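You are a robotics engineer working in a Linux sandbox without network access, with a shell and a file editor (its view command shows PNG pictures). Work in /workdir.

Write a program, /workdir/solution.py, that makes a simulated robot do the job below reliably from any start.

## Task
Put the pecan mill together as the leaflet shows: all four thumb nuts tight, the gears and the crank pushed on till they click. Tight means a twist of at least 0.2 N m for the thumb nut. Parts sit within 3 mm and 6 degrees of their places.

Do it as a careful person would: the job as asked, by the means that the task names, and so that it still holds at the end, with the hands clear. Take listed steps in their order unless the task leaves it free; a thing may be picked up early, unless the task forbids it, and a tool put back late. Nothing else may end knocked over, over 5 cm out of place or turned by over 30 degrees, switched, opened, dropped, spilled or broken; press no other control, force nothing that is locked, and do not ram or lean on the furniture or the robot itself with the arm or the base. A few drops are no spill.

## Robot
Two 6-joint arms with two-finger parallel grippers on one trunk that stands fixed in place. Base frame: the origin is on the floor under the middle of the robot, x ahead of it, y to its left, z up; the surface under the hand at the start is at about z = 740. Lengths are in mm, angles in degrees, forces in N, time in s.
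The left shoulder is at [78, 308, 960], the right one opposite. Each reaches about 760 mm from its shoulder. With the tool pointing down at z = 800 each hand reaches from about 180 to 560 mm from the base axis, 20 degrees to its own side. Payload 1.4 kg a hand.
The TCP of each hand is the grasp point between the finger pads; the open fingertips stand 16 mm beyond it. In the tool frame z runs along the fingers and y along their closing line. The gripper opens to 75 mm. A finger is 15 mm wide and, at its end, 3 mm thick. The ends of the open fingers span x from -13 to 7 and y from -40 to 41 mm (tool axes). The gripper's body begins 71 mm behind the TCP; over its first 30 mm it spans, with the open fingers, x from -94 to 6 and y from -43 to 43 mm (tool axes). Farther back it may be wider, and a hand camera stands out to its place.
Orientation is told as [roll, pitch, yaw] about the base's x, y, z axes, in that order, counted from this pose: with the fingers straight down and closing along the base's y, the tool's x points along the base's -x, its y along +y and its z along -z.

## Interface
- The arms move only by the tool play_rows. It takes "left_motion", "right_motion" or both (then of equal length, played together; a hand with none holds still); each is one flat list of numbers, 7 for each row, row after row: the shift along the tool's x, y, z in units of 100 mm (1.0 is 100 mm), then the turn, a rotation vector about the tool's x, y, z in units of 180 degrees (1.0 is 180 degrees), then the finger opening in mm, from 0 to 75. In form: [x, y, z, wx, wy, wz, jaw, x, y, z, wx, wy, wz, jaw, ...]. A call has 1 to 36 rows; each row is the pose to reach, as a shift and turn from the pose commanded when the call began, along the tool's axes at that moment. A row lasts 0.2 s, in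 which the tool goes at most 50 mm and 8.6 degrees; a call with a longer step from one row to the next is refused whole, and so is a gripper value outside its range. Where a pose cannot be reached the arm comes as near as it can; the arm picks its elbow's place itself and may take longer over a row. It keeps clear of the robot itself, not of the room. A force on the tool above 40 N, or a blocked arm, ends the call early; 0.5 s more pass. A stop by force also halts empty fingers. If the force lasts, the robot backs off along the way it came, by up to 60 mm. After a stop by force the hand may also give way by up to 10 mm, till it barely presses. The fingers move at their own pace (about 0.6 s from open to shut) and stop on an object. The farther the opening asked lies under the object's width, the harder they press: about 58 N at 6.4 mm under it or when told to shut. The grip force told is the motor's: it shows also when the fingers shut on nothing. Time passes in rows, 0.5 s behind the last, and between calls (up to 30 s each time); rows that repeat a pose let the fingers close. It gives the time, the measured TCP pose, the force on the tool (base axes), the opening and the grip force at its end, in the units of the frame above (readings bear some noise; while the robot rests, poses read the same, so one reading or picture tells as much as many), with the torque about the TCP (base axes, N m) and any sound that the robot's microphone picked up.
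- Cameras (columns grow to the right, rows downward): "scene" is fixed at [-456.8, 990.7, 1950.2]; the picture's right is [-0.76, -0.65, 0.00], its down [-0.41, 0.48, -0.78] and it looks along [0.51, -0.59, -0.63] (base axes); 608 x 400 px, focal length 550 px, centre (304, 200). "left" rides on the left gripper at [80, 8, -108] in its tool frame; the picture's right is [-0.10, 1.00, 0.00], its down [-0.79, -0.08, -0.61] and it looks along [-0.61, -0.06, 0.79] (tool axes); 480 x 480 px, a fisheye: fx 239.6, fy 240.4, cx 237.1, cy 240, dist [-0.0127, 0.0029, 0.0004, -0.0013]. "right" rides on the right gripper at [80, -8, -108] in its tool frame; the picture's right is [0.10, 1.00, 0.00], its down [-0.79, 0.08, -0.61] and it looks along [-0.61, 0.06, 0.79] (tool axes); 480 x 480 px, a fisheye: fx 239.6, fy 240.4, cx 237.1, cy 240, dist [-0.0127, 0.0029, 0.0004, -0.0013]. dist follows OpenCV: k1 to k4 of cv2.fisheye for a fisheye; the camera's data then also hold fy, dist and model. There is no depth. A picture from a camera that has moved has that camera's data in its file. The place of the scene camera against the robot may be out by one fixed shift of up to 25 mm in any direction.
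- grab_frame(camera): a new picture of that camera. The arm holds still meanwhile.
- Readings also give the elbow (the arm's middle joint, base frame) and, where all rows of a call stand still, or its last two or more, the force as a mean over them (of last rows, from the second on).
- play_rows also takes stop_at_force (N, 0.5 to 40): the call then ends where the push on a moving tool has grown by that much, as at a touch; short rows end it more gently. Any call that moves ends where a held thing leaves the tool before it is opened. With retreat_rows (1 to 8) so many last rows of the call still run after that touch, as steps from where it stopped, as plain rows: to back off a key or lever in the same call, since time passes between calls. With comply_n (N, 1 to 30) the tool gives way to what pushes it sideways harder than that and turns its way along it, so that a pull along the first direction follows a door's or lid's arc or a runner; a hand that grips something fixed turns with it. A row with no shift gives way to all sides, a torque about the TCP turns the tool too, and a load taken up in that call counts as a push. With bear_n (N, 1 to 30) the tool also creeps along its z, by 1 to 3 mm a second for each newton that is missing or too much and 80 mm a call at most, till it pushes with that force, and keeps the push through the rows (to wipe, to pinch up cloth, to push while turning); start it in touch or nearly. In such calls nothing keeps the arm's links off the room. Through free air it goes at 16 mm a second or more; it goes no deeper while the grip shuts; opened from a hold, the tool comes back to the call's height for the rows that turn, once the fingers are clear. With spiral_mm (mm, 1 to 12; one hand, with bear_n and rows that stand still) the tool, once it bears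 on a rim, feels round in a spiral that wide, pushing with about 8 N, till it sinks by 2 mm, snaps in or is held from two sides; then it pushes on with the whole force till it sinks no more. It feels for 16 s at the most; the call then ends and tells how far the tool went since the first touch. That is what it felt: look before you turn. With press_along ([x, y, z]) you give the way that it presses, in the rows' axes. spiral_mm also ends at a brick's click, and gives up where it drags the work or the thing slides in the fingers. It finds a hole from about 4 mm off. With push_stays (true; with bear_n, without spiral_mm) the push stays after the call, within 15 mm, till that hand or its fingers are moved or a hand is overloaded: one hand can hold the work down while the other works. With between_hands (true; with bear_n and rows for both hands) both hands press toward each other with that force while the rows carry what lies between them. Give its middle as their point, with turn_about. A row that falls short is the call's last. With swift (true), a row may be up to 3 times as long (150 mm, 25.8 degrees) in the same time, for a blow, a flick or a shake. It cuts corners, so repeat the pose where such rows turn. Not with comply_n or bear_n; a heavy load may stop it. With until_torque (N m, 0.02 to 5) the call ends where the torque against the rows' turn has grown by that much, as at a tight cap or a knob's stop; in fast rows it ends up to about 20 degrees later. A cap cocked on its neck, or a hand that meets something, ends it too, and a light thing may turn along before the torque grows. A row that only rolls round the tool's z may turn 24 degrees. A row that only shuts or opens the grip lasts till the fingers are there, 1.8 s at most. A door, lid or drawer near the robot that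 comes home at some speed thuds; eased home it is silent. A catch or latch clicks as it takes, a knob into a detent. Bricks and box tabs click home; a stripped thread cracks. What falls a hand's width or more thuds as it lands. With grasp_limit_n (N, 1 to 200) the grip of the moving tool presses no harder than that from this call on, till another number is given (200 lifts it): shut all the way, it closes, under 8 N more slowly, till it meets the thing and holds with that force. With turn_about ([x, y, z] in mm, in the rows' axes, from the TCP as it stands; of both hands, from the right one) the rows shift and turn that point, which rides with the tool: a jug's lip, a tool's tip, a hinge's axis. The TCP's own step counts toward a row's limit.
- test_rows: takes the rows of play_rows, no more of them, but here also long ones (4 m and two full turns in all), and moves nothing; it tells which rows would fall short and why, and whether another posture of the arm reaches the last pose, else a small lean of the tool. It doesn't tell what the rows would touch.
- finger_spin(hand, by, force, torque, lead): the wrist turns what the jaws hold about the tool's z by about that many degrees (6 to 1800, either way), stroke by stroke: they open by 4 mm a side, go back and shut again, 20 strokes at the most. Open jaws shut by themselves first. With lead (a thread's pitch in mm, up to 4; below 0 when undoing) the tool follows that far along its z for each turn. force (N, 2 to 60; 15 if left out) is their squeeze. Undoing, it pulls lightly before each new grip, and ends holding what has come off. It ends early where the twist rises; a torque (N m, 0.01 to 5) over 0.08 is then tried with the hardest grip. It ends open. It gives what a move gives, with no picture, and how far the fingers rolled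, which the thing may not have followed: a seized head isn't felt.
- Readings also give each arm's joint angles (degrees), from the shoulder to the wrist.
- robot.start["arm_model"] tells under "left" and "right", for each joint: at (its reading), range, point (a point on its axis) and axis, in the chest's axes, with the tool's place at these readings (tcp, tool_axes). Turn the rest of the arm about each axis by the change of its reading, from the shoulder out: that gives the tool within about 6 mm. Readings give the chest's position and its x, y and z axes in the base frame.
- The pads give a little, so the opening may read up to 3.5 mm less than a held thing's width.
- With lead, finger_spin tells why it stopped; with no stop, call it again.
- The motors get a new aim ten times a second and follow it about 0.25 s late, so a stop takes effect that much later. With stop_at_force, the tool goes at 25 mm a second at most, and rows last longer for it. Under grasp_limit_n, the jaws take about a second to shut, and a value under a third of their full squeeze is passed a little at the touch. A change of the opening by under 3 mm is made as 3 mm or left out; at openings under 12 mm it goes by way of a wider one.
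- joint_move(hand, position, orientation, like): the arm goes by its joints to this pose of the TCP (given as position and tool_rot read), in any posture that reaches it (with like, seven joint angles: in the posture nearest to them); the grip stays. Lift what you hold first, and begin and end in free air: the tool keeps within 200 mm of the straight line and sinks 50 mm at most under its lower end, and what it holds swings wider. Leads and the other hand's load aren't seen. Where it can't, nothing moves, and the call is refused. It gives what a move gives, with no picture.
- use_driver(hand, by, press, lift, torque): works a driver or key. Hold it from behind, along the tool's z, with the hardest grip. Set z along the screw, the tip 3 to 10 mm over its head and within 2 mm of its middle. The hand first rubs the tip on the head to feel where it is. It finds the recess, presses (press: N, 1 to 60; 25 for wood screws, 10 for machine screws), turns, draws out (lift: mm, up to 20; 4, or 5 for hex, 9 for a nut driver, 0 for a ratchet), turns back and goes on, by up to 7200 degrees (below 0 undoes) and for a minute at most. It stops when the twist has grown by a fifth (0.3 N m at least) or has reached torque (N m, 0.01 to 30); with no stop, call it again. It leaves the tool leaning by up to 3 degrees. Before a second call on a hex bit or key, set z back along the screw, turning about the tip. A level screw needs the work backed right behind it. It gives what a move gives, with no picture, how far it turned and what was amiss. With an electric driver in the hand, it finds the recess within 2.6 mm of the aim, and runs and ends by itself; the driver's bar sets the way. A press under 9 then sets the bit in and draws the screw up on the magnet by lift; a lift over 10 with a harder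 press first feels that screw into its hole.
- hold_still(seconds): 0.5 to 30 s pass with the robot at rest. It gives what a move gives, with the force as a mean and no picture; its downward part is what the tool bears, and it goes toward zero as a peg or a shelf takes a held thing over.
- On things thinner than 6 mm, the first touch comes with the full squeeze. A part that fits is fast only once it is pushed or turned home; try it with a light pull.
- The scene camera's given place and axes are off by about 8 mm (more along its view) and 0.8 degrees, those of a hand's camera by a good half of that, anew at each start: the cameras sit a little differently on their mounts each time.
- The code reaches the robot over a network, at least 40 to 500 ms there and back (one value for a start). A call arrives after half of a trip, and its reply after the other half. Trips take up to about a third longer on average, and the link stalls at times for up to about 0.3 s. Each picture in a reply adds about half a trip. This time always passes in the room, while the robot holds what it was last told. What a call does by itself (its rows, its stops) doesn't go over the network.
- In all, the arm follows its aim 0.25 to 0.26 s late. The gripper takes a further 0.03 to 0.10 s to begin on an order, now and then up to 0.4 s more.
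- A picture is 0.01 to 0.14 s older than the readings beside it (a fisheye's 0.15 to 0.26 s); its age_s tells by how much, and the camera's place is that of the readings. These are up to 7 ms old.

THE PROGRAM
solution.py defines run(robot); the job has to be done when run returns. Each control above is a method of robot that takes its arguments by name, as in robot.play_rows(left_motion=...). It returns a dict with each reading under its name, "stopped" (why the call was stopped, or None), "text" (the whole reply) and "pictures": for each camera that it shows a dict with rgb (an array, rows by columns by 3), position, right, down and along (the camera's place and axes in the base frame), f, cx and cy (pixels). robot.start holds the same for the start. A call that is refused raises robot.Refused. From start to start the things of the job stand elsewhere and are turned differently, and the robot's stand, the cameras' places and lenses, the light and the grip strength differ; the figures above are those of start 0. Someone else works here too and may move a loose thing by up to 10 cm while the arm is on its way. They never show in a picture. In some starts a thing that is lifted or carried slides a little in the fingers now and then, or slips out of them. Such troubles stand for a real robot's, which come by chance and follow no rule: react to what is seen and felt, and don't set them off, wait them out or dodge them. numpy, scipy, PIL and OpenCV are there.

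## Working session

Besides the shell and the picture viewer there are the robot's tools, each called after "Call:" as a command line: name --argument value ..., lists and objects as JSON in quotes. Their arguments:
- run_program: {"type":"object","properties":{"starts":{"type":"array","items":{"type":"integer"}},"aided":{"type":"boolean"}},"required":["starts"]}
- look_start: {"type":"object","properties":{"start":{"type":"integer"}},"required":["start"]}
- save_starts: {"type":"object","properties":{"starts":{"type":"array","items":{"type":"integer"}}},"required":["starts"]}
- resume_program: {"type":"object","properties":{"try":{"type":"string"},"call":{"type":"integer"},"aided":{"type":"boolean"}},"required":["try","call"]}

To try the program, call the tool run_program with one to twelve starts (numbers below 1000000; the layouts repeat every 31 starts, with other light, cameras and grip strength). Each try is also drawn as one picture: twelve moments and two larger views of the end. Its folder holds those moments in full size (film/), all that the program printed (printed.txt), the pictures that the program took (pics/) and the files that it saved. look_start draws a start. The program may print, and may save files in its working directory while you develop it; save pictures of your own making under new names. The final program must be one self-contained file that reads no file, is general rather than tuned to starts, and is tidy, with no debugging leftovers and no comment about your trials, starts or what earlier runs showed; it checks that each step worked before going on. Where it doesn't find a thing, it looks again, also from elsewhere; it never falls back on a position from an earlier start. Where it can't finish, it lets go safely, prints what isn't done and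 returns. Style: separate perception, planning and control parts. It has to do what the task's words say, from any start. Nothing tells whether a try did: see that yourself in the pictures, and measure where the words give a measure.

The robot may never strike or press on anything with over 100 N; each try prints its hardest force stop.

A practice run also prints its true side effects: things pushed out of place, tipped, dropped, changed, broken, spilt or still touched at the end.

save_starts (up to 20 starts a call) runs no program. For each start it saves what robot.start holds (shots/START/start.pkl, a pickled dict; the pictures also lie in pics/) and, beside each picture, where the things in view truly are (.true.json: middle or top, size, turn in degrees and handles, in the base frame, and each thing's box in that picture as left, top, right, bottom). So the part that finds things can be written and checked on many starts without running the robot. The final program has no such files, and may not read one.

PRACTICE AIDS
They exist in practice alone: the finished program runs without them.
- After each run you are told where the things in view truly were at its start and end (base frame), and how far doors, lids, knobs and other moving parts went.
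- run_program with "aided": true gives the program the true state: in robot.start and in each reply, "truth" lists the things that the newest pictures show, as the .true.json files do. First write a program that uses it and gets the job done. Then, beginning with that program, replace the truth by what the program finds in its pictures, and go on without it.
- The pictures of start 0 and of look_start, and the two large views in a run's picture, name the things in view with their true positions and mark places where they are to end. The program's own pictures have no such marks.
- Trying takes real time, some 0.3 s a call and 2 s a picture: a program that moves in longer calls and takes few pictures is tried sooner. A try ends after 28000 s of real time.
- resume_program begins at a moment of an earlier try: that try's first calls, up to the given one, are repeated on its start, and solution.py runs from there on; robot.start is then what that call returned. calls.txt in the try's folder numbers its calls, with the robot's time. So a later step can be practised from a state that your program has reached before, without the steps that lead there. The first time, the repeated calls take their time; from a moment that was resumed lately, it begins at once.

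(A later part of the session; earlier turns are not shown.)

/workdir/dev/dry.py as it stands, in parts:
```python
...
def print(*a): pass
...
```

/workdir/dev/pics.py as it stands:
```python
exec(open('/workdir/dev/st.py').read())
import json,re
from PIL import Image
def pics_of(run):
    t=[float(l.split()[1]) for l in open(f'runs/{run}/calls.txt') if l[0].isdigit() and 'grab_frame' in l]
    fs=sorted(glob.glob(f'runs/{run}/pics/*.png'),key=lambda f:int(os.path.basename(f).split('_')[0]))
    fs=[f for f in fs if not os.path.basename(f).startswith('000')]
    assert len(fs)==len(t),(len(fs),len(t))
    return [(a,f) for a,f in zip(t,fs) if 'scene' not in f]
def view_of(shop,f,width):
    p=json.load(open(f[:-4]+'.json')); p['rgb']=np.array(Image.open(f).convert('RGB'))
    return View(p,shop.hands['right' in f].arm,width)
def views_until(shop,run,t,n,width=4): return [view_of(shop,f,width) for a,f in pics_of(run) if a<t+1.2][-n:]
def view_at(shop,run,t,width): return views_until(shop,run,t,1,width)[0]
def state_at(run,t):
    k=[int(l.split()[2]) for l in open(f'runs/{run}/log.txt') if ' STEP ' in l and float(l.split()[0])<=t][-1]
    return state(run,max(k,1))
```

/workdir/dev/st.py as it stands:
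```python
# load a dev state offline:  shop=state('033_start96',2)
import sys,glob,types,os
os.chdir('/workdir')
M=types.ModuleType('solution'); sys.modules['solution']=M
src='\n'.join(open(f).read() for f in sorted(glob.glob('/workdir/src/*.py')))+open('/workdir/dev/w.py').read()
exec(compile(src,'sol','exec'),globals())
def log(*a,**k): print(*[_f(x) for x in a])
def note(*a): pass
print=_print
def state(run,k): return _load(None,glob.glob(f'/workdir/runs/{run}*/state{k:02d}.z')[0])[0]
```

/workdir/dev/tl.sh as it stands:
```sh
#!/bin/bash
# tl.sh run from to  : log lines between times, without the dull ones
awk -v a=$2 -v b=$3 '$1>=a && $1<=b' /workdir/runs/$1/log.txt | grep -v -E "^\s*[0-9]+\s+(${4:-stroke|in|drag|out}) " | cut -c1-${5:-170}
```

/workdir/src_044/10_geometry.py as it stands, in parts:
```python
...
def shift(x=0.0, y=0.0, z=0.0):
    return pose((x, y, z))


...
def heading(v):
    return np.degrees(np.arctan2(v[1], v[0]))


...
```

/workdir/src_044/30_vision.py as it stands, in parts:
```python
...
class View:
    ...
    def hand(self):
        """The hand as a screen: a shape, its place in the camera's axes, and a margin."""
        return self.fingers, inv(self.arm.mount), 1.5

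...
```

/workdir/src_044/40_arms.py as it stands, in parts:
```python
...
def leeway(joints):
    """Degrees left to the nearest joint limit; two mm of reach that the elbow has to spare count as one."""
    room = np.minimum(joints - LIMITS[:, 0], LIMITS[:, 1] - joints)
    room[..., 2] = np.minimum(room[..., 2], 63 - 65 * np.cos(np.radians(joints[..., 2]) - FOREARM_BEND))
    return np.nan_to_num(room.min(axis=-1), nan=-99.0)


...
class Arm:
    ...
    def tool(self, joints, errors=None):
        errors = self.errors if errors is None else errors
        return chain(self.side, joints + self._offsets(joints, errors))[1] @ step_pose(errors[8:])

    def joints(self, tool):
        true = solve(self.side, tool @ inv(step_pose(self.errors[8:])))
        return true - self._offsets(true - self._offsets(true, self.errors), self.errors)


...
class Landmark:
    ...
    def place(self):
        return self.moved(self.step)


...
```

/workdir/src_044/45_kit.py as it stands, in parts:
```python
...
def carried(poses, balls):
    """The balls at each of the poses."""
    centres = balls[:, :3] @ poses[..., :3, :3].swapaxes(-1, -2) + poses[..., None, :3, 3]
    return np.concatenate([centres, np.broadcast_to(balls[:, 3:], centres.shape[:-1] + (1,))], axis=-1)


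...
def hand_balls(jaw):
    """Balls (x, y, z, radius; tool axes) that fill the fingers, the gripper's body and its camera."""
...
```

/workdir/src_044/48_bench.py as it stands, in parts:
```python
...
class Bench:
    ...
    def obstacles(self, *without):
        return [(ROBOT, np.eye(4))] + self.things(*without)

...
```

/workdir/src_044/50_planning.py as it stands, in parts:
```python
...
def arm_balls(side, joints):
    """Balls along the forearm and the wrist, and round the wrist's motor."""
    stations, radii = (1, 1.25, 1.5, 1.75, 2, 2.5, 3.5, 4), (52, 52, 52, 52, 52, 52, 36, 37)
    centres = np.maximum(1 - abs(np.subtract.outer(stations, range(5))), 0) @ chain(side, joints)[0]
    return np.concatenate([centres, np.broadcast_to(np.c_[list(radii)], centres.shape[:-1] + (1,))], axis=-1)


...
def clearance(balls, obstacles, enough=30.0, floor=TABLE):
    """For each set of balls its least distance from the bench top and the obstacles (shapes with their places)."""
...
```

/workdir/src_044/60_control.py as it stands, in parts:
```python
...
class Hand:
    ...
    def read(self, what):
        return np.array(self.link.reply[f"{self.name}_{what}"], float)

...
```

```bash
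cd /workdir; ls runs/044_start159 | grep -v "^n[0-9]"; cat > /tmp/a.py <<'E'
exec(open('/workdir/dev/pics.py').read())
shop=state_at('044_start159',2890); b=shop.bench
print('mill',b.mill[:3,3].round(),heading(b.mill[:3,0]))
for p in b.loose: print(p.kind.name,p.place[:3,3].round())
for c in b.cradles: print('cradle',c[1][:3,3].round())
v=view_at(shop,'044_start159',2884,35)
print(v.hand[1].round(2)); print((v.hand[1]@shop.hands[0].arm.mount)[:3,3])
q=shop.hands[0].arm.joints(v.hand[1]@shift(z=15)); print(q, leeway(q))
for nm,B in (('hand',carried(v.hand[1]@shift(z=15),hand_balls(35))),('arm',arm_balls(1,q))):
  print(nm,[round(float(clearance(B[None],[o],floor=0,enough=200)[0])) for o in b.obstacles()+b.clutter], (B[:,2]-B[:,3]).min())
E
python3 /tmp/a.py; grep -n -E "^ *[0-9]+ +2(88[4-9]|89[0-6])\." runs/044_start159/calls.txt | cut -c1-250
```

```text
calls.txt
film
film.png
log.txt
pics
printed.txt
solution.py
state01.z
state02.z
state03.z
state04.z
state05.z
state06.z
state07.z
state08.z
state09.z
state10.z
state11.z
state12.z
state13.z
state14.z
state15.z
state16.z
state17.z
state18.z
state19.z
state20.z
state21.z
state22.z
state23.z
mill [377.   1. 740.] 179.20012781990522
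hopper lid [ 551. -346.  740.]
crank [ 302. -245.  751.]
finger guard [ 328. -374.  740.]
cradle [652. 279. 772.]
cradle [634. 214. 771.]
[[ -0.1   1.   -0.   -0.1]
 [ -0.8  -0.1  -0.6  -4.7]
 [ -0.6  -0.1   0.8 134.4]
 [  0.    0.    0.    1. ]]
[-0. -0.  0.]
[109.    nan   nan   nan 100.9  -6.9] -99.0
hand [-10, -10, -10, -10, -10, -10, -10, -10, -10, -10, -10, -10, -10, -10, -10, -10, -10, -10, -10, -10, -10, -10] -10.375027629832232
1070:1070 2886.0 s play_rows
1071:1071 2888.1 s play_rows
1072:1072 2890.3 s play_rows
1073:1073 2892.4 s play_rows
1074:1074 2894.7 s play_rows
1075:1075 2895.8 s play_rowsTraceback (most recent call last):
  File "/tmp/a.py", line 10, in <module>
    print(nm,[round(float(clearance(B[None],[o],floor=0,enough=200)[0])) for o in b.obstacles()+b.clutter], (B[:,2]-B[:,3]).min())
              ~~~~~^^^^^^^^^^^^^^^^^^^^^^^^^^^^^^^^^^^^^^^^^^^^^^^^^^^^^
ValueError: cannot convert float NaN to integer
```

View /workdir/runs/044_start159/film/09_2728s.png

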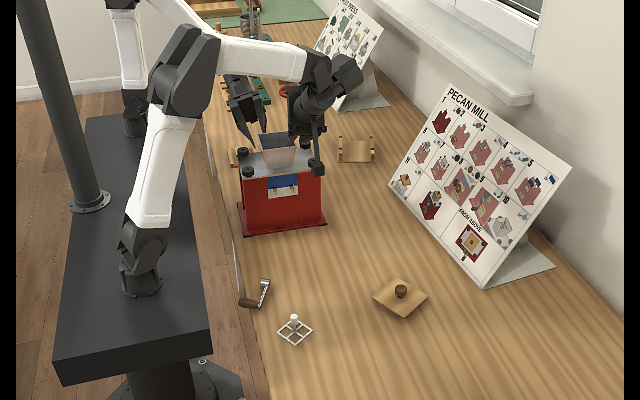

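```bash
cd /workdir; sed -n 1,60p src/30_vision.py | grep -n -A22 "class View"; cat > /tmp/a.py <<'E'
exec(open('/workdir/dev/pics.py').read())
shop=state_at('044_start159',2890); b=shop.bench; arm=shop.hands[0].arm
for t in (2797,2884,2910,3096):
  v=view_at(shop,'044_start159',t,35)
  q=v.joints if hasattr(v,'joints') else None
  T=arm.tool(q)@shift(z=15); q=arm.joints(T); print(t,T[:3,3],T[:3,0],T[:3,2],q, leeway(q))
  for nm,B in (('hand',carried(T,hand_balls(35))),('arm',arm_balls(1,q))):
    print(nm,[round(float(clearance(B[None],[o],floor=0,enough=200)[0])) for o in b.obstacles()+b.clutter], np.sort(B[:,2]-B[:,3])[[0,-1]], B[-1])
print(arm_balls(1,q))
E
python3 /tmp/a.py; cat src/40_arms.py | sed -n 1,110p
```

```text
12:class View:
13-    """One picture of a hand's fisheye. Points are given in the camera's axes: right, down, along."""
14-
15-    def __init__(self, picture, arm, width):
16-        self.rgb = cv2.GaussianBlur(np.asarray(picture["rgb"], np.uint8), (0, 0), 0.7)
17-        self.focal = np.array([picture["f"], picture["fy"]])
18-        self.centre = np.array([picture["cx"], picture["cy"]])
19-        self.dist = picture["dist"]
20-        self.size = np.array(self.rgb.shape[1::-1])
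21-        self.arm, self.joints = arm, solve(arm.side, camera_pose(picture) @ inv(arm.told_mount))
22-        self.fingers = hand_shape(round(width))
23-
24-    @property
25-    def camera(self):
26-        return self.arm.tool(self.joints) @ self.arm.mount
27-
28-    @property
29-    def hand(self):
30-        """The hand as a screen: a shape, its place in the camera's axes, and a margin."""
31-        return self.fingers, inv(self.arm.mount), 1.5
32-
33-    @cached_property
34-    def open_sight(self):
2797 [ 375.5 -179.5  763.9] [-0.6  0.6 -0.6] [ 0.5 -0.3 -0.8] [ 60.9  60.1  67.   18.2 103.2  15. ] 24.141595821813162
hand [79, 19, 200, 200, 37, 32, 111, 57, 47, 32, 111, 52, 93, 54, 162, 104, 127, 127, 146, 55, 83, 46] [747.9 886.7] [282.7 -91.6 806.3  22. ]
arm [44, 30, 200, 200, 117, 55, 109, 70, 56, 40, 76, 16, 106, 28, 148, 57, 125, 116, 180, 142, 146, 110] [ 909.  1039.6] [ 343.1 -208.1  971.5   37. ]
2884 [ 402.4 -169.   762.8] [-0.8  0.3 -0.6] [ 0.6 -0.1 -0.8] [ 59.8  67.6  51.2  33.2 114.2  35.4] 11.40954071037035
hand [85, 42, 200, 200, 70, 57, 145, 60, 60, 57, 145, 60, 77, 67, 159, 137, 161, 161, 131, 58, 94, 46] [746.8 885.8] [ 282.6 -125.1  805.7   22. ]
arm [56, 43, 200, 200, 119, 56, 105, 70, 54, 55, 76, 11, 98, 33, 146, 65, 120, 102, 158, 146, 136, 125] [ 910.6 1008.7] [ 364.9 -223.6  963.7   37. ]
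2910 [ 401.2 -170.1  761.7] [-0.7  0.3 -0.7] [ 0.7 -0.2 -0.7] [ 61.6  61.3  68.3  13.9 119.3  30.8] 25.293211329146715
hand [80, 36, 200, 200, 64, 51, 139, 57, 57, 51, 139, 57, 78, 59, 159, 132, 155, 155, 145, 56, 91, 38] [746.4 873.1] [ 278.6 -119.1  783.9   22. ]
arm [42, 26, 200, 200, 103, 42, 98, 64, 52, 36, 64, 3, 112, 16, 153, 60, 127, 107, 170, 128, 138, 98] [ 894.9 1034.7] [ 336.  -210.6  959.9   37. ]
3096 [ 430.3 -181.   765.3] [-0.6  0.5 -0.6] [ 0.5 -0.3 -0.8] [ 56.9  71.3  43.9  30.9 104.3  13.6] 6.8041306692341195
hand [129, 27, 200, 200, 45, 31, 119, 48, 27, 31, 119, 58, 68, 63, 152, 115, 135, 135, 112, 73, 103, 96] [748.7 888.3] [ 331.9 -100.3  809.2   22. ]
arm [58, 44, 200, 200, 120, 58, 101, 61, 53, 51, 71, 6, 75, 34, 125, 56, 100, 89, 161, 149, 145, 142] [912.1 992.8] [ 397.7 -217.9  973.5   37. ]
[[ 207.5   73.8 1044.8   52. ]
 [ 241.2   22.1 1032.3   52. ]
 [ 275.   -29.7 1019.8   52. ]
 [ 308.8  -81.5 1007.3   52. ]
 [ 342.5 -133.3  994.8   52. ]
 [ 353.8 -150.5  964.1   52. ]
 [ 381.4 -192.9  953.4   36. ]
 [ 397.7 -217.9  973.5   37. ]]
# ---------------------------------------------------------------- the arms: kinematics and calibration

SIDES = {"left": 1, "right": -1}
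OPEN = 75.0
LIMITS = np.array([[-148, 173], [-46, 118], [2, 175], [-88, 88], [2, 178], [-118, 118]], float)
UPPER_ARM, FOREARM, FOREARM_BEND, WRIST, MOTOR = 264.0, 252.24, np.radians(13.76), 74.0, 72.0
TOOL_OUT, TOOL_ASIDE = 166.0, 44.0
STIFFNESS = np.array([80.0, 80.0, 80.0, 10.0, 10.0, 10.0])  # N m a radian


def arm_base(side):
    return np.array([60.0, 300.0 * side, 960.0])


def chain(side, joints):
    """For joint angles: the places of shoulder, elbow, wrist bend, wrist centre and wrist motor, and the tool's pose."""
    swing_, shoulder, elbow, bend, wave, roll = np.moveaxis(np.radians(joints), -1, 0)[..., None]
    out = np.cos(swing_) * X - side * np.sin(swing_) * Y

    def lean(angle):
        return out * np.sin(angle) + Z * np.cos(angle)

    pitch = shoulder + elbow + bend
    links = np.cumsum([arm_base(side) + 20 * out, UPPER_ARM * lean(shoulder), FOREARM * lean(shoulder + elbow - FOREARM_BEND),
                       WRIST * lean(pitch), MOTOR * lean(pitch - np.pi / 2)], axis=0)
    z = lean(pitch) * np.sin(wave) - side * np.cross(Z, out) * np.cos(wave)
    x = lean(pitch + np.pi / 2)
    x = x * np.cos(roll) - side * np.cross(z, x) * np.sin(roll)
    tool = np.zeros(x.shape[:-1] + (4, 4))
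    tool[..., :3, :] = np.stack([x, np.cross(z, x), z, links[3] + TOOL_OUT * z + TOOL_ASIDE * x], axis=-1)
    tool[..., 3, 3] = 1
    return np.moveaxis(links, 0, -2), tool


def solve(side, tool):
    """Joint angles for tool poses, never with the elbow quite stretched; not a number where the arm is too short by much."""
    x, z = tool[..., :3, 0], tool[..., :3, 2]
    wrist = tool[..., :3, 3] - TOOL_OUT * z - TOOL_ASIDE * x - arm_base(side)
    out = unit(wrist * (1, 1, 0))
    pitch = np.arctan2(np.sum(z * out, -1), z[..., 2]) % (2 * np.pi)
    wave = np.arccos(np.clip(-side * np.sum(z * np.cross(Z, out), -1), -1, 1))
    u, v = np.sum(wrist * out, -1) - 20 - WRIST * np.sin(pitch), wrist[..., 2] - WRIST * np.cos(pitch)
    cosine = (u * u + v * v - UPPER_ARM ** 2 - FOREARM ** 2) / (2 * UPPER_ARM * FOREARM)
    fold = np.arccos(np.where(abs(cosine) <= 1.04, np.clip(cosine, -1, 0.988), np.nan))
    shoulder = np.arctan2(u, v) - np.arctan2(FOREARM * np.sin(fold), UPPER_ARM + FOREARM * np.cos(fold))
    elbow = fold + FOREARM_BEND
    x0 = out * np.cos(pitch)[..., None] - Z * np.sin(pitch)[..., None]
    roll = np.arctan2(np.sum(np.cross(x0, x) * z, -1), np.sum(x0 * x, -1))
    swing_ = np.arctan2(-side * out[..., 1], out[..., 0])
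    return np.degrees(np.stack([swing_, shoulder, elbow, pitch - shoulder - elbow, wave, -side * roll], axis=-1))


def leeway(joints):
    """Degrees left to the nearest joint limit; two mm of reach that the elbow has to spare count as one."""
    room = np.minimum(joints - LIMITS[:, 0], LIMITS[:, 1] - joints)
    room[..., 2] = np.minimum(room[..., 2], 63 - 65 * np.cos(np.radians(joints[..., 2]) - FOREARM_BEND))
    return np.nan_to_num(room.min(axis=-1), nan=-99.0)


def jacobian(side, joints):
    """For each joint the shift (m) and the turn (rad) of the tool, in base axes, for a radian of that joint."""
    tools = chain(side, joints[..., None, :] + np.vstack([np.zeros(6), 0.01 * np.eye(6)]))[1]
    steps = (tools[..., 1:, :3, :] - tools[..., :1, :3, :]) / np.radians(0.01)
    turns = steps[..., :3] @ tools[..., :1, :3, :3].swapaxes(-1, -2)
    return np.concatenate([steps[..., 3] / 1000, turns[..., (2, 0, 1), (1, 2, 0)]], axis=-1)


def strained(side, joints, force, torque=(0, 0, 0)):
    """The aims at which the soft joints, where they are, exert a force and a torque."""
    return joints + np.degrees(jacobian(side, joints) @ np.r_[force, torque] / STIFFNESS)


class Arm:
    """Where a hand truly is for given readings. Its errors: joint offsets, two sags and a step of the tool."""

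    EXPECTED = np.r_[0, -0.3, -1.6, 0, 0, 0, 0.25, 1.4, np.zeros(6)]
    DOUBT = np.r_[1.5, 1.5, 1.5, 2.5, 2.5, 2.5, 0.15, 0.5, 1.0, 0.7, 1.0, 0.2, 0.2, 0.3]

    def __init__(self, side, mount):
        self.side, self.errors = side, self.EXPECTED.copy()
        self.told_mount = self.mount = mount

    @staticmethod
    def _offsets(joints, errors):
        angles = np.radians(np.cumsum(joints[..., 1:4], axis=-1))
        fore = np.sin(angles[..., 1] - FOREARM_BEND) + 0.5 * np.sin(angles[..., 2]) * np.sin(np.radians(joints[..., 4]))
        offsets = np.zeros(joints.shape) + errors[:6]
        offsets[..., 1] += errors[6] * (1.5 * np.sin(angles[..., 0]) + fore)
        offsets[..., 2] += errors[7] * fore
        return offsets

    def tool(self, joints, errors=None):
        errors = self.errors if errors is None else errors
        return chain(self.side, joints + self._offsets(joints, errors))[1] @ step_pose(errors[8:])

    def joints(self, tool):
        true = solve(self.side, tool @ inv(step_pose(self.errors[8:])))
        return true - self._offsets(true - self._offsets(true, self.errors), self.errors)


def camera_doubt(place, millimetres, degrees):
    """The doubt about a thing's place, in its own axes, that comes from a doubt about the camera's."""
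    carry = adjoint(inv(place))
    return carry @ spread(*[millimetres] * 3, *[degrees] * 3) @ carry.T


def bench_doubt(place, sideways, upward, yaw, tilt=0.3):
    """The doubt, in its own axes, about the place of a thing that lies on the bench."""
    carry = adjoint(pose(rotation=place[:3, :3].T))
    return carry @ spread(sideways, sideways, upward, tilt, tilt, yaw) @ carry.T
```

```bash
cd /workdir; dev/tl.sh 044_start157 0 1250 "stroke|drag|out|see|route|anchor" 200 | sed -n '/white/,$p' | head -120
```

```text
  366 STEP 4 putting the white bearing in calls 137 cpu 58
  366 take white bearing [198.0 469.0 741.0] 1 cost 3.3 jaw 31.2 z [-0.4 -0.4 -0.8]
  389   shut [3.3 -2.8 -6.8 0.4 0.2 0.1] w 9.5
  392   held 0.89  [-0.3 -0.6 -0.8 -2.2 -0.8 -1.0] w 9.5
  392 lay white bearing [292.0 240.0 740.0]
  398   held 0.96  [-0.7 -0.4 -0.3 -1.8 -1.3 -1.3] w 9.3
  403   down [-1.6 0.9 2.2 0.4 0.5 -0.1]
  409 take white bearing [292.0 240.0 740.0] 1 cost 2.1 jaw 24 z [-0.1 -0.3 -0.9]
  427   shut [0.2 -0.4 0.1 0.2 -0.2 -0.2] w 9.3
  429   held 0.75  [0.7 -0.8 0.2 -2.2 1.2 -0.3] w 9.3
  429 insert white bearing left z [0.3 0.1 -0.9]
  439   held 0.76  [0.9 0.1 0.1 0.7 1.0 -0.4] w 9.3
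  439   mill left 0.69 [-0.2 1.1 0.9 0.4 0.4 -0.2]
  446   aside 0.48 0.73 1.23 [0.4 0.0 0.3 1.0 0.1 -1.0]
  455   held 0.76  [-0.4 -0.0 -0.1 -0.9 -0.6 0.9] w 9.3
  455   mill left 0.68 [0.8 1.7 1.0 0.2 0.5 -0.1]
  458   mouth [0.7 43.6 169.4] [TRUE [[2.6 45.4 170.0] 179 1 [897.0 923.0]]]
  460   in 59.6 58.9 [0.5 0.0 0.0]
  462   in 50.9 50.4 [-0.8 -0.3 0.0]
  463   in 42.4 42.3 [-0.0 0.4 0.0]
  465   in 34.3 33.6 [-0.9 -1.0 0.0]
  466   in 25.6 24.8 [-0.5 -0.0 0.0]
  468   in 16.8 16.2 [0.6 0.0 0.0]
  470   in 8.2 8.3 [-0.3 -1.0 0.0]
  472   in 0.3 0.8 [0.6 -0.3 0.0]
  473   in -3 0.4 [-0.0 -1.1 -0.0]
  479   mill left 0.67 [0.3 0.0 2.2 0.2 0.3 -0.2]
  479   confirm white bearing 1.01 [2.3 1.2 5.8 0.3 0.1 -1.0] [TRUE [[0.6 46.0 102.0] 179 0 [830.0 855.0]]]
  479 STEP 5 putting the white bearing in calls 190 cpu 63
  479 rake white bearing [165.0 322.0 740.0] 1 4.5 [75.0 0.0 0.0] z [-0.8 0.0 -0.6]
  530   raked [75.6 0.2 0.8]
  614   inspect 3 [[[233.6 319.6 740.5] [0.0 0.0 10.0] 1.32] [[234.9 319.4 741.5] [0.0 0.0 10.0] 1.3]] [[[238.0 319.0 752.0] -85.0 0] [[359.0 145.0 842.0] -164.0 0]]
  614 search 0 3 [[white bearing [234.0 320.0 741.0] 1.32]] doubtful []
  614 take white bearing [235.0 319.0 741.0] 1 cost 3.1 jaw 24 z [0.0 -0.3 -0.9]
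  632   shut [0.4 -3.3 -6.6 1.1 0.8 0.0] w 9.3
  635   held 0.75  [-0.3 -1.0 -0.7 -2.2 -0.1 0.2] w 9.1
  635 insert white bearing left z [0.3 0.1 -0.9]
  638   STOP left at [5.6 -1.4 130.2 42.6 85.6 -46.9] rows [-9.8 -4.6 148.8 36.6 72.7 -92.4] [40.6 25.3 81.9 62.8 107.1 54.8] [stopped in row 9 (left hand): the held thing left the tool; the commanded
  639 TROUBLE the left arm stopped: stopped in row 9 (left hand): the held thing left the tool; the commanded pose is now the measured one @put_in>insert>go>travel>follow>play
  693   inspect 4 [[[245.9 254.3 739.5] [0.0 0.0 10.0] 1.35] [[248.1 252.3 740.2] [-0.0 0.0 10.0] 1.23]] [[[252.0 254.0 753.0] -43.0 180] [[359.0 145.0 842.0] -164.0 0]]
  693 search 0 3 [[white bearing [246.0 254.0 739.0] 1.35]] doubtful []
  693 take white bearing [248.0 252.0 740.0] 1 cost 2.7 jaw 31.2 z [-0.1 -0.1 -1.0]
  706   shut [1.1 -1.2 0.5 0.2 0.2 -0.2] w 9.1
  708   held 0.61  [-1.0 -0.1 4.1 -1.1 -1.4 -2.1] w 9.1
  708 lay white bearing [244.0 216.0 740.0]
  720   held 0.56 SLID [3.5 -0.3 8.8 -3.3 22.5 1.9] w 9.1
  720 TROUBLE the white bearing has slid in the fingers @put_in>fetch>regrasp>lay_down
  720 lay white bearing [292.0 228.0 740.0]
  724   held 0.58  [-0.9 -0.1 1.0 2.7 -0.2 -0.1] w 9.1
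  729   down [-9.3 -3.2 22.2 -0.1 4.9 1.3]
  735 take white bearing [292.0 228.0 740.0] 1 cost 2.1 jaw 24 z [-0.1 -0.3 -0.9]
  751   shut [0.6 -1.3 0.2 0.1 0.2 0.0] w 9.1
  754   held 0.67  [0.2 -0.8 -0.5 -2.0 0.5 -0.2] w 8.9
  754 insert white bearing left z [0.3 0.1 -0.9]
  765   held 0.68  [-0.2 -0.7 1.6 -1.6 -1.6 -0.3] w 8.9
  765   mill left 0.63 [-0.0 0.6 1.5 0.2 0.4 -0.2]
  771   aside 0.44 0.73 1.11 [2.0 0.1 -3.0 1.2 2.7 -1.4]
  780   held 0.66  [-0.5 0.8 -0.7 0.7 -0.6 1.2] w 8.9
  780   mill left 0.7 [1.2 1.4 1.0 0.2 0.4 0.0]
  783   mouth [0.1 -44.2 170.5] [TRUE [[-1.5 -43.3 172.0] 179 180 [899.0 924.0]]]
  784   in 60.7 61.3 [-0.2 -0.9 0.0]
  786   in 53.3 53.6 [0.7 0.7 0.0]
  788   in 45.6 45.9 [-0.5 -0.3 0.0]
  789   in 37.9 37.7 [0.3 0.2 0.0]
  791   in 29.7 29.6 [0.2 -0.9 0.0]
  793   in 21.6 21.0 [-0.3 -0.7 0.0]
  794   in 13.0 12.4 [0.9 -0.7 0.0]
  796   in 4.4 4.8 [0.1 -0.7 0.0]
  798   in -3 0.1 [0.4 -1.0 0.0]
  803   mill left 0.63 [0.5 -0.5 2.3 -0.0 0.3 -0.2]
  803   confirm white bearing 1.15 [2.7 -9.7 6.7 -6.1 -0.2 -0.9] [TRUE [[-0.3 -42.6 103.0] -180 180 [830.0 855.0]]]
  809   mill left 0.68 [0.2 0.1 1.0 -0.1 0.3 -0.1]
  809   confirm white bearing 1.2 [-0.4 -0.6 0.2 -1.7 -0.6 0.3] [TRUE [[-0.3 -42.6 103.0] -180 180 [830.0 855.0]]]
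  809 STEP 6 putting the black roller in calls 314 cpu 100
  809 take black roller [557.0 304.0 767.0] 1 cost 2.7 jaw 75.0 z [0.2 0.3 -0.9]
  829   shut [0.1 -0.8 -2.2 0.4 -0.1 0.1] w 65.4
  832   held 0.78  [-0.8 0.1 -0.1 1.4 -1.2 0.5] w 65.4
  832 insert black roller left z [0.0 -0.0 -1.0]
  844   held 0.77  [-0.8 0.4 0.8 2.4 -1.7 0.9] w 65.4
  844   mill left 0.66 [-1.5 -1.0 2.0 -0.1 0.6 -0.2]
  848   held 0.76  [-0.8 0.3 0.8 2.3 -1.8 0.8] w 65.4
  848   mill left 0.68 [-0.5 -0.4 1.8 -0.1 0.4 -0.1]
  850   mouth [-19.1 -10.4 158.0] [TRUE [[-19.2 -8.6 158.0] 0 88 [870.0 925.0]]]
  852   in 35.8 36.2 [0.4 -1.1 0.0]
  854   in 28.2 28.0 [0.1 -0.2 0.0]
  855   in 20.0 20.1 [-0.4 -1.3 0.0]
  857   in 12.1 12.6 [0.2 0.6 0.0]
  859   in 4.6 5.5 [0.3 -0.6 0.0]
  860   in -2.5 4.9 [-0.3 -1.0 0.0]
  866   probe 0 5.7 [-0.1 0.1 0.8]
  874   probe 3 5.3 [-2.5 -0.0 0.4]
  882   probe -3 5.2 [0.9 1.6 0.3]
  890   probe 6 5.7 [-4.0 1.7 0.8]
  898   probe 0 5.6 [-2.2 -1.3 0.7]
  906   probe -6 5.0 [-0.8 1.2 0.1]
  915   held 0.78  [-0.8 0.3 0.9 2.3 -1.8 1.0] w 65.4
  915   mill left 0.68 [-0.3 -0.6 2.4 -0.2 0.4 -0.1]
  922   aside 0.57 0.73 1.4 [5.9 -0.1 -1.5 -1.6 -11.3 -0.3]
  937   held 0.81  [-0.1 -0.0 1.0 1.3 -1.3 0.6] w 65.4
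  937   mill left 0.67 [1.2 0.4 1.7 -0.1 0.4 0.1]
  939   mouth [-20.0 -10.1 159.6] [TRUE [[-17.6 -7.0 160.0] 0 88 [872.0 927.0]]]
  941   in 37.5 38.5 [0.9 -0.2 0.0]
  943   in 30.5 31.7 [0.2 -0.3 0.0]
  944   in 23.7 24.1 [1.1 -0.3 0.0]
  946   in 16.1 17.0 [0.4 -1.3 0.0]
  947   in 9.0 10.2 [0.8 -0.2 0.0]
  949   in 2.2 4.8 [-0.6 0.2 0.0]
  950   in -3 4.6 [0.1 0.3 0.0]
  956   probe 0 5.7 [-0.1 0.3 1.1]
  964   probe 3 4.7 [-2.7 0.5 0.1]
  972   probe -3 4.8 [0.1 1.7 0.2]
  980   probe 6 5.2 [-5.4 1.1 0.6]
  988   probe 0 5.3 [-1.6 0.7 0.7]
  996   probe -6 6.8 [4.9 2.6 2.2]
 1005   held 0.77  [0.0 -0.1 1.0 1.3 -1.1 0.5] w 65.4
 1005   mill left 0.67 [1.7 0.6 1.8 -0.1 0.2 0.0]
 1012   aside 0.49 0.68 1.53 [-2.0 -0.0 -0.4 -2.7 6.4 -0.6]
 1028   held 0.75  [-0.4 -0.0 0.8 2.7 -1.4 0.6] w 65.4
 1028   mill left 0.64 [-0.7 -1.2 1.6 -0.2 0.4 -0.2]
 1031   mouth [-19.4 -8.7 157.3] [TRUE [[-19.8 -7.3 157.0] -1 88 [870.0 924.0]]]
```

```bash
cd /workdir; sed -n '/^class Insertion/,/^def slide_box_home/p' src/66_fitting.py
```

```text
class Insertion:
    """A held part on its way into a seat."""

    def __init__(self, hand, seat, mill, stop):
        self.hand, self.seat, self.grip = hand, seat, hand.hold.grip.tool
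        self.goal, self.out, self.probes = mill @ stop, mill[:3, :3] @ seat.out, 0
        self.across = unit(np.cross(self.out, (self.goal @ self.grip @ hand.arm.mount - self.goal)[:3, 3] + 0.1 * X))

    @property
    def short(self):
        return self.out @ (self.hand.tool @ inv(self.grip) - self.goal)[:3, 3]

    def move_to(self, short):
        self.hand.glide(shift(*short * self.out) @ self.goal @ self.grip, pace=2.5)

    def probe(self, hop, short):
        """Hops aside and feels round in a spiral, pressing lightly and twisting to and fro. True if the part sinks."""
        step, shares = hop * np.cross(self.across, self.out), np.linspace(0, 1, 27)[1:]
        place = shift(*step + short * self.out) @ self.goal
        if self.probes:
            self.hand.glide(shift(*4 * self.out) @ self.hand.tool, shift(*4 * self.out) @ place @ self.grip, pace=2)
        places = [pose(place[:3, 3] + 4.5 * r * turn(self.out, angle) @ self.across,
                       turn(self.out, self.seat.twist * r * np.sin(np.radians(1.7 * angle))) @ place[:3, :3])
                  for r, angle in zip(np.sqrt(shares) * np.minimum(1, 13 * (1 - shares)), 810 * shares + 110 * self.probes)]
        self.hand.follow(self.hand.arm.joints(np.array(places) @ self.grip), -min(1.7 + 0.4 * self.probes, 3) * self.out)
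        self.probes += 1
        log("  probe", hop, round(self.short, 1), self.goal[:3, :3].T @ (self.hand.tool @ inv(self.grip) - shift(*short * self.out) @ self.goal)[:3, 3])  #D
        if self.short < short - 3:
            self.goal = shift(*step) @ self.goal
        return self.short < short - 3

    def feel_in(self):
        """Lets the part in along its way, feeling round wherever it catches. True if it gets there."""
        for _ in range(30):
            aim = max(self.short - 8, -3)
            self.move_to(aim)
            short = self.short
            log("  in", round(aim, 1), round(short, 1), self.goal[:3, :3].T @ (self.hand.tool @ inv(self.grip) - shift(*short * self.out) @ self.goal)[:3, 3])  #D
            if short > max(aim + 4, 2):
                for hop in HOPS[:max(10 - self.probes, 0)]:
                    if self.probe(hop, short):
                        break
                    if self.seat.kind is not NUT and self.is_in():
                        return True
                else:
                    break
            elif aim == -3:
                break
        return self.is_in()

    def is_in(self):
        """A picture tells the depth too roughly to show that a part has gone onto a stud or a shaft."""
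        return self.short < self.seat.play and (self.seat not in NUT_SEATS + PRESS_SEATS or self.is_captive())

    def is_captive(self):
        """True if the part stays where it is when it is pushed lightly to all sides."""
        here, sides = self.hand.tool, np.array([self.across, np.cross(self.across, self.out)])
        ends = []
        for side in (sides[0], -sides[0], sides[1], -sides[1]):
            self.hand.glide(shift(*8 * side) @ here, pace=3)
            ends.append((self.hand.tool - here)[:3, 3] @ side)
        forth, back = np.reshape(ends, (2, 2)).T
        log("  captive", forth, back, round(self.short, 1))  #D
        self.hand.glide(shift(*(forth - back) / 2 @ sides) @ here, pace=3)
        return max(forth + back) < (7 if self.seat.kind is NUT else 9)

    def draw_out(self):
        """Draws the part back out with a light pull. False if it sticks."""
        while (short := self.short) < self.seat.lead - 4:
            with suppress(Trouble):
                self.move_to(min(short + 10, self.seat.lead + 3))
            log("  out", round(self.short, 1))  #D
            if self.short < short + 2:
                return False
        return True


def take_aim(shop, hand):
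    """Measures the held part and the mill in one picture, and gives the mill's place."""
    view = hand.look()
    if check_hold(hand, view):
        raise Trouble(f"the {hand.hold.kind.name} has slid in the fingers")
    return shop.look_at_mill(hand, view)


def look_from_aside(shop, hand, mill):
    """Lets the other hand measure a held part against the mill. A hand's own camera tells its distance and lean but roughly."""
    hold, helper, bench = hand.hold, shop.other(hand), shop.bench
    place, fingers = hand.tool @ inv(hold.grip.tool), (hand_shape(round(hand.width)), hand.tool)
    spot = apply(place, hold.kind.shape.centre)
    choices = shop.vantages(helper, spot, CLOSE, bench.things())
    rays = spot - (helper.arm.tool(choices) @ helper.arm.mount)[:, :3, 3]
    merits = abs(unit(rays) @ hand.tool[:3, 1]) - np.linalg.norm(rays, axis=1) / 600
    for joints in choices[np.argsort(-merits)[:30:10]]:
        with suppress(NoWay, Stopped):
            shop.go(helper, joints, SLIM)
            view = helper.look()
            there, mill_match = sight_mill(view, bench, shop.calibration, [(hold.kind.shape, place), fingers])
            tool, match = sight_grip(view, hold.kind, hold.grip.tool, there @ inv(mill) @ hand.tool, fingers[0], bench.things())
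            log("  aside", round(merits.max(), 2), round(mill_match, 2), round(match, 2), pose_step(inv(hold.grip.tool) @ tool))  #D
            if mill_match > 0.45 and match > 0.75:
                hold.grip, hold.taken, hold.doubt = hold.grip._replace(tool=tool), tool, 0.3
                break
    shop.park(helper)


def insert(shop, hand, seat, stop):
    """Brings a held part to its stop, and gives that insertion."""
    hold, mill, mouth = hand.hold, shop.bench.mill, seat.lead * seat.out
    log("insert", seat.kind.name, hand.name, "z", (mill @ stop @ hold.grip.tool)[:3, 2])  #D

    def out_by(step):
        return mill @ shift(*step) @ stop @ hold.grip.tool

    shop.go(shop.call(hand.arm), out_by(seat.hover))
    for again in range(3):
        mill = take_aim(shop, hand)
        if again or hold.doubt > 1:
            look_from_aside(shop, hand, mill)
        hand.arrive(out_by(0.7 * mouth + 0.3 * seat.hover), 0.7 * mill[:3, :3] @ (mouth - seat.hover))
        mill = take_aim(shop, hand)
        hand.glide(out_by(0.2 * mouth + 0.8 * seat.hover), out_by(mouth), pace=3)
        log("  mouth", apply(inv(mill) @ hand.tool @ inv(hold.grip.tool), seat.kind.shape.centre), true_seat(shop, seat, shift(*mouth) @ stop))  #D
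        insertion = Insertion(hand, seat, mill, stop)
        with suppress(Trouble):
            if insertion.feel_in():
                return insertion
        if hand.width < EMPTY:
            raise PartAstray(Part(seat.kind, mill @ stop))
        if not insertion.draw_out() and insertion.short < seat.play + 3:
            return insertion
        hand.glide(out_by(seat.hover), pace=3)
    hold.lost = True
    raise Awkward(f"the {seat.kind.name} does not go in")


def look_at_seat(shop, view, seat, wanted):
    """The mill's place in a picture, and the step from a wanted place to a part that has been put in, if that shows."""
    bench = shop.bench
    mill = shop.look_at_mill(shop.hand(view.arm), view)
    seen, match = sight_part(view, seat.kind, mill @ bench.seated[seat], bench.things(seat), spread(2, 3, 3, 2, 2, 2))
    log("  confirm", seat.kind.name, round(match, 2), pose_step(inv(mill @ wanted) @ seen), true_seat(shop, seat, wanted))  #D
    return mill, pose_step(inv(mill @ wanted) @ seen) if match > (0.72 if seat.kind is NUT else 0.6) else None


def shows_seated(shop, seat, hand=None):
    """Whether a part that has been let go shows in its seat: from where a hand is, or else from elsewhere."""
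    bench, left = shop.bench, shop.bench.seated[seat]
    limits = (4, 4, 4, 5, 5) if seat.kind is NUT else (5, 5, 9, 90, 90)

    def sits(view):
        for stop in [seat.place, left] if seat.kind is CRANK else [left]:  # a crank swings down
            bench.seated[seat] = stop
            with suppress(MillAstray):
                offset = look_at_seat(shop, view, seat, stop)[1]
                if offset is not None and (seat is BOX_START or np.all(abs(offset[:5]) < limits)):
                    return True
        return False

    return bool(hand and sits(hand.look())) or any(map(sits, shop.gaze_near((bench.mill @ left)[:3, 3], 5)))


def confirm(shop, seat, hand=None):
    """Makes sure that a part which has been felt to go into its seat has stayed there."""
    if not shows_seated(shop, seat, hand):
        stop = shop.bench.seated.pop(seat)
        shop.search([(shop.bench.mill @ stop)[:3, 3]])
        if seat.kind not in shop.lacking():
            raise Trouble(f"the {seat.kind.name} has not stayed in its place")
        print(f"The {seat.kind.name} has been felt to go in; no picture shows it there, and none elsewhere.")
        log("UNSEEN", seat.kind.name)  #D
        shop.bench.seated[seat] = stop


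def put_in(shop, seat):
    """Fetches a part, brings it into its seat and lets it go there."""
    if seat in shop.bench.seated:
        return confirm(shop, seat)
    hand, stop = fetch(shop, seat)
    shop.link.heard = ""
    insertion = insert(shop, hand, seat, stop)
    if seat in PRESS_SEATS:
        press_home(shop, insertion)
        stop = shift(*-3 * seat.out) @ stop
    shop.bench.seated[seat], shop.bench.turned[seat] = stop, 0.0
    let_go(hand)
    hand.withdraw()
    confirm(shop, seat, hand)


def box_shows_home(shop, views):
    offsets = [look_at_seat(shop, view, BOX_START, BOX_SEAT.place)[1] for view in views]
    return abs(np.median([offset[1] for offset in offsets if offset is not None] or [np.inf])) < 2


def slide_box_home(shop):
```

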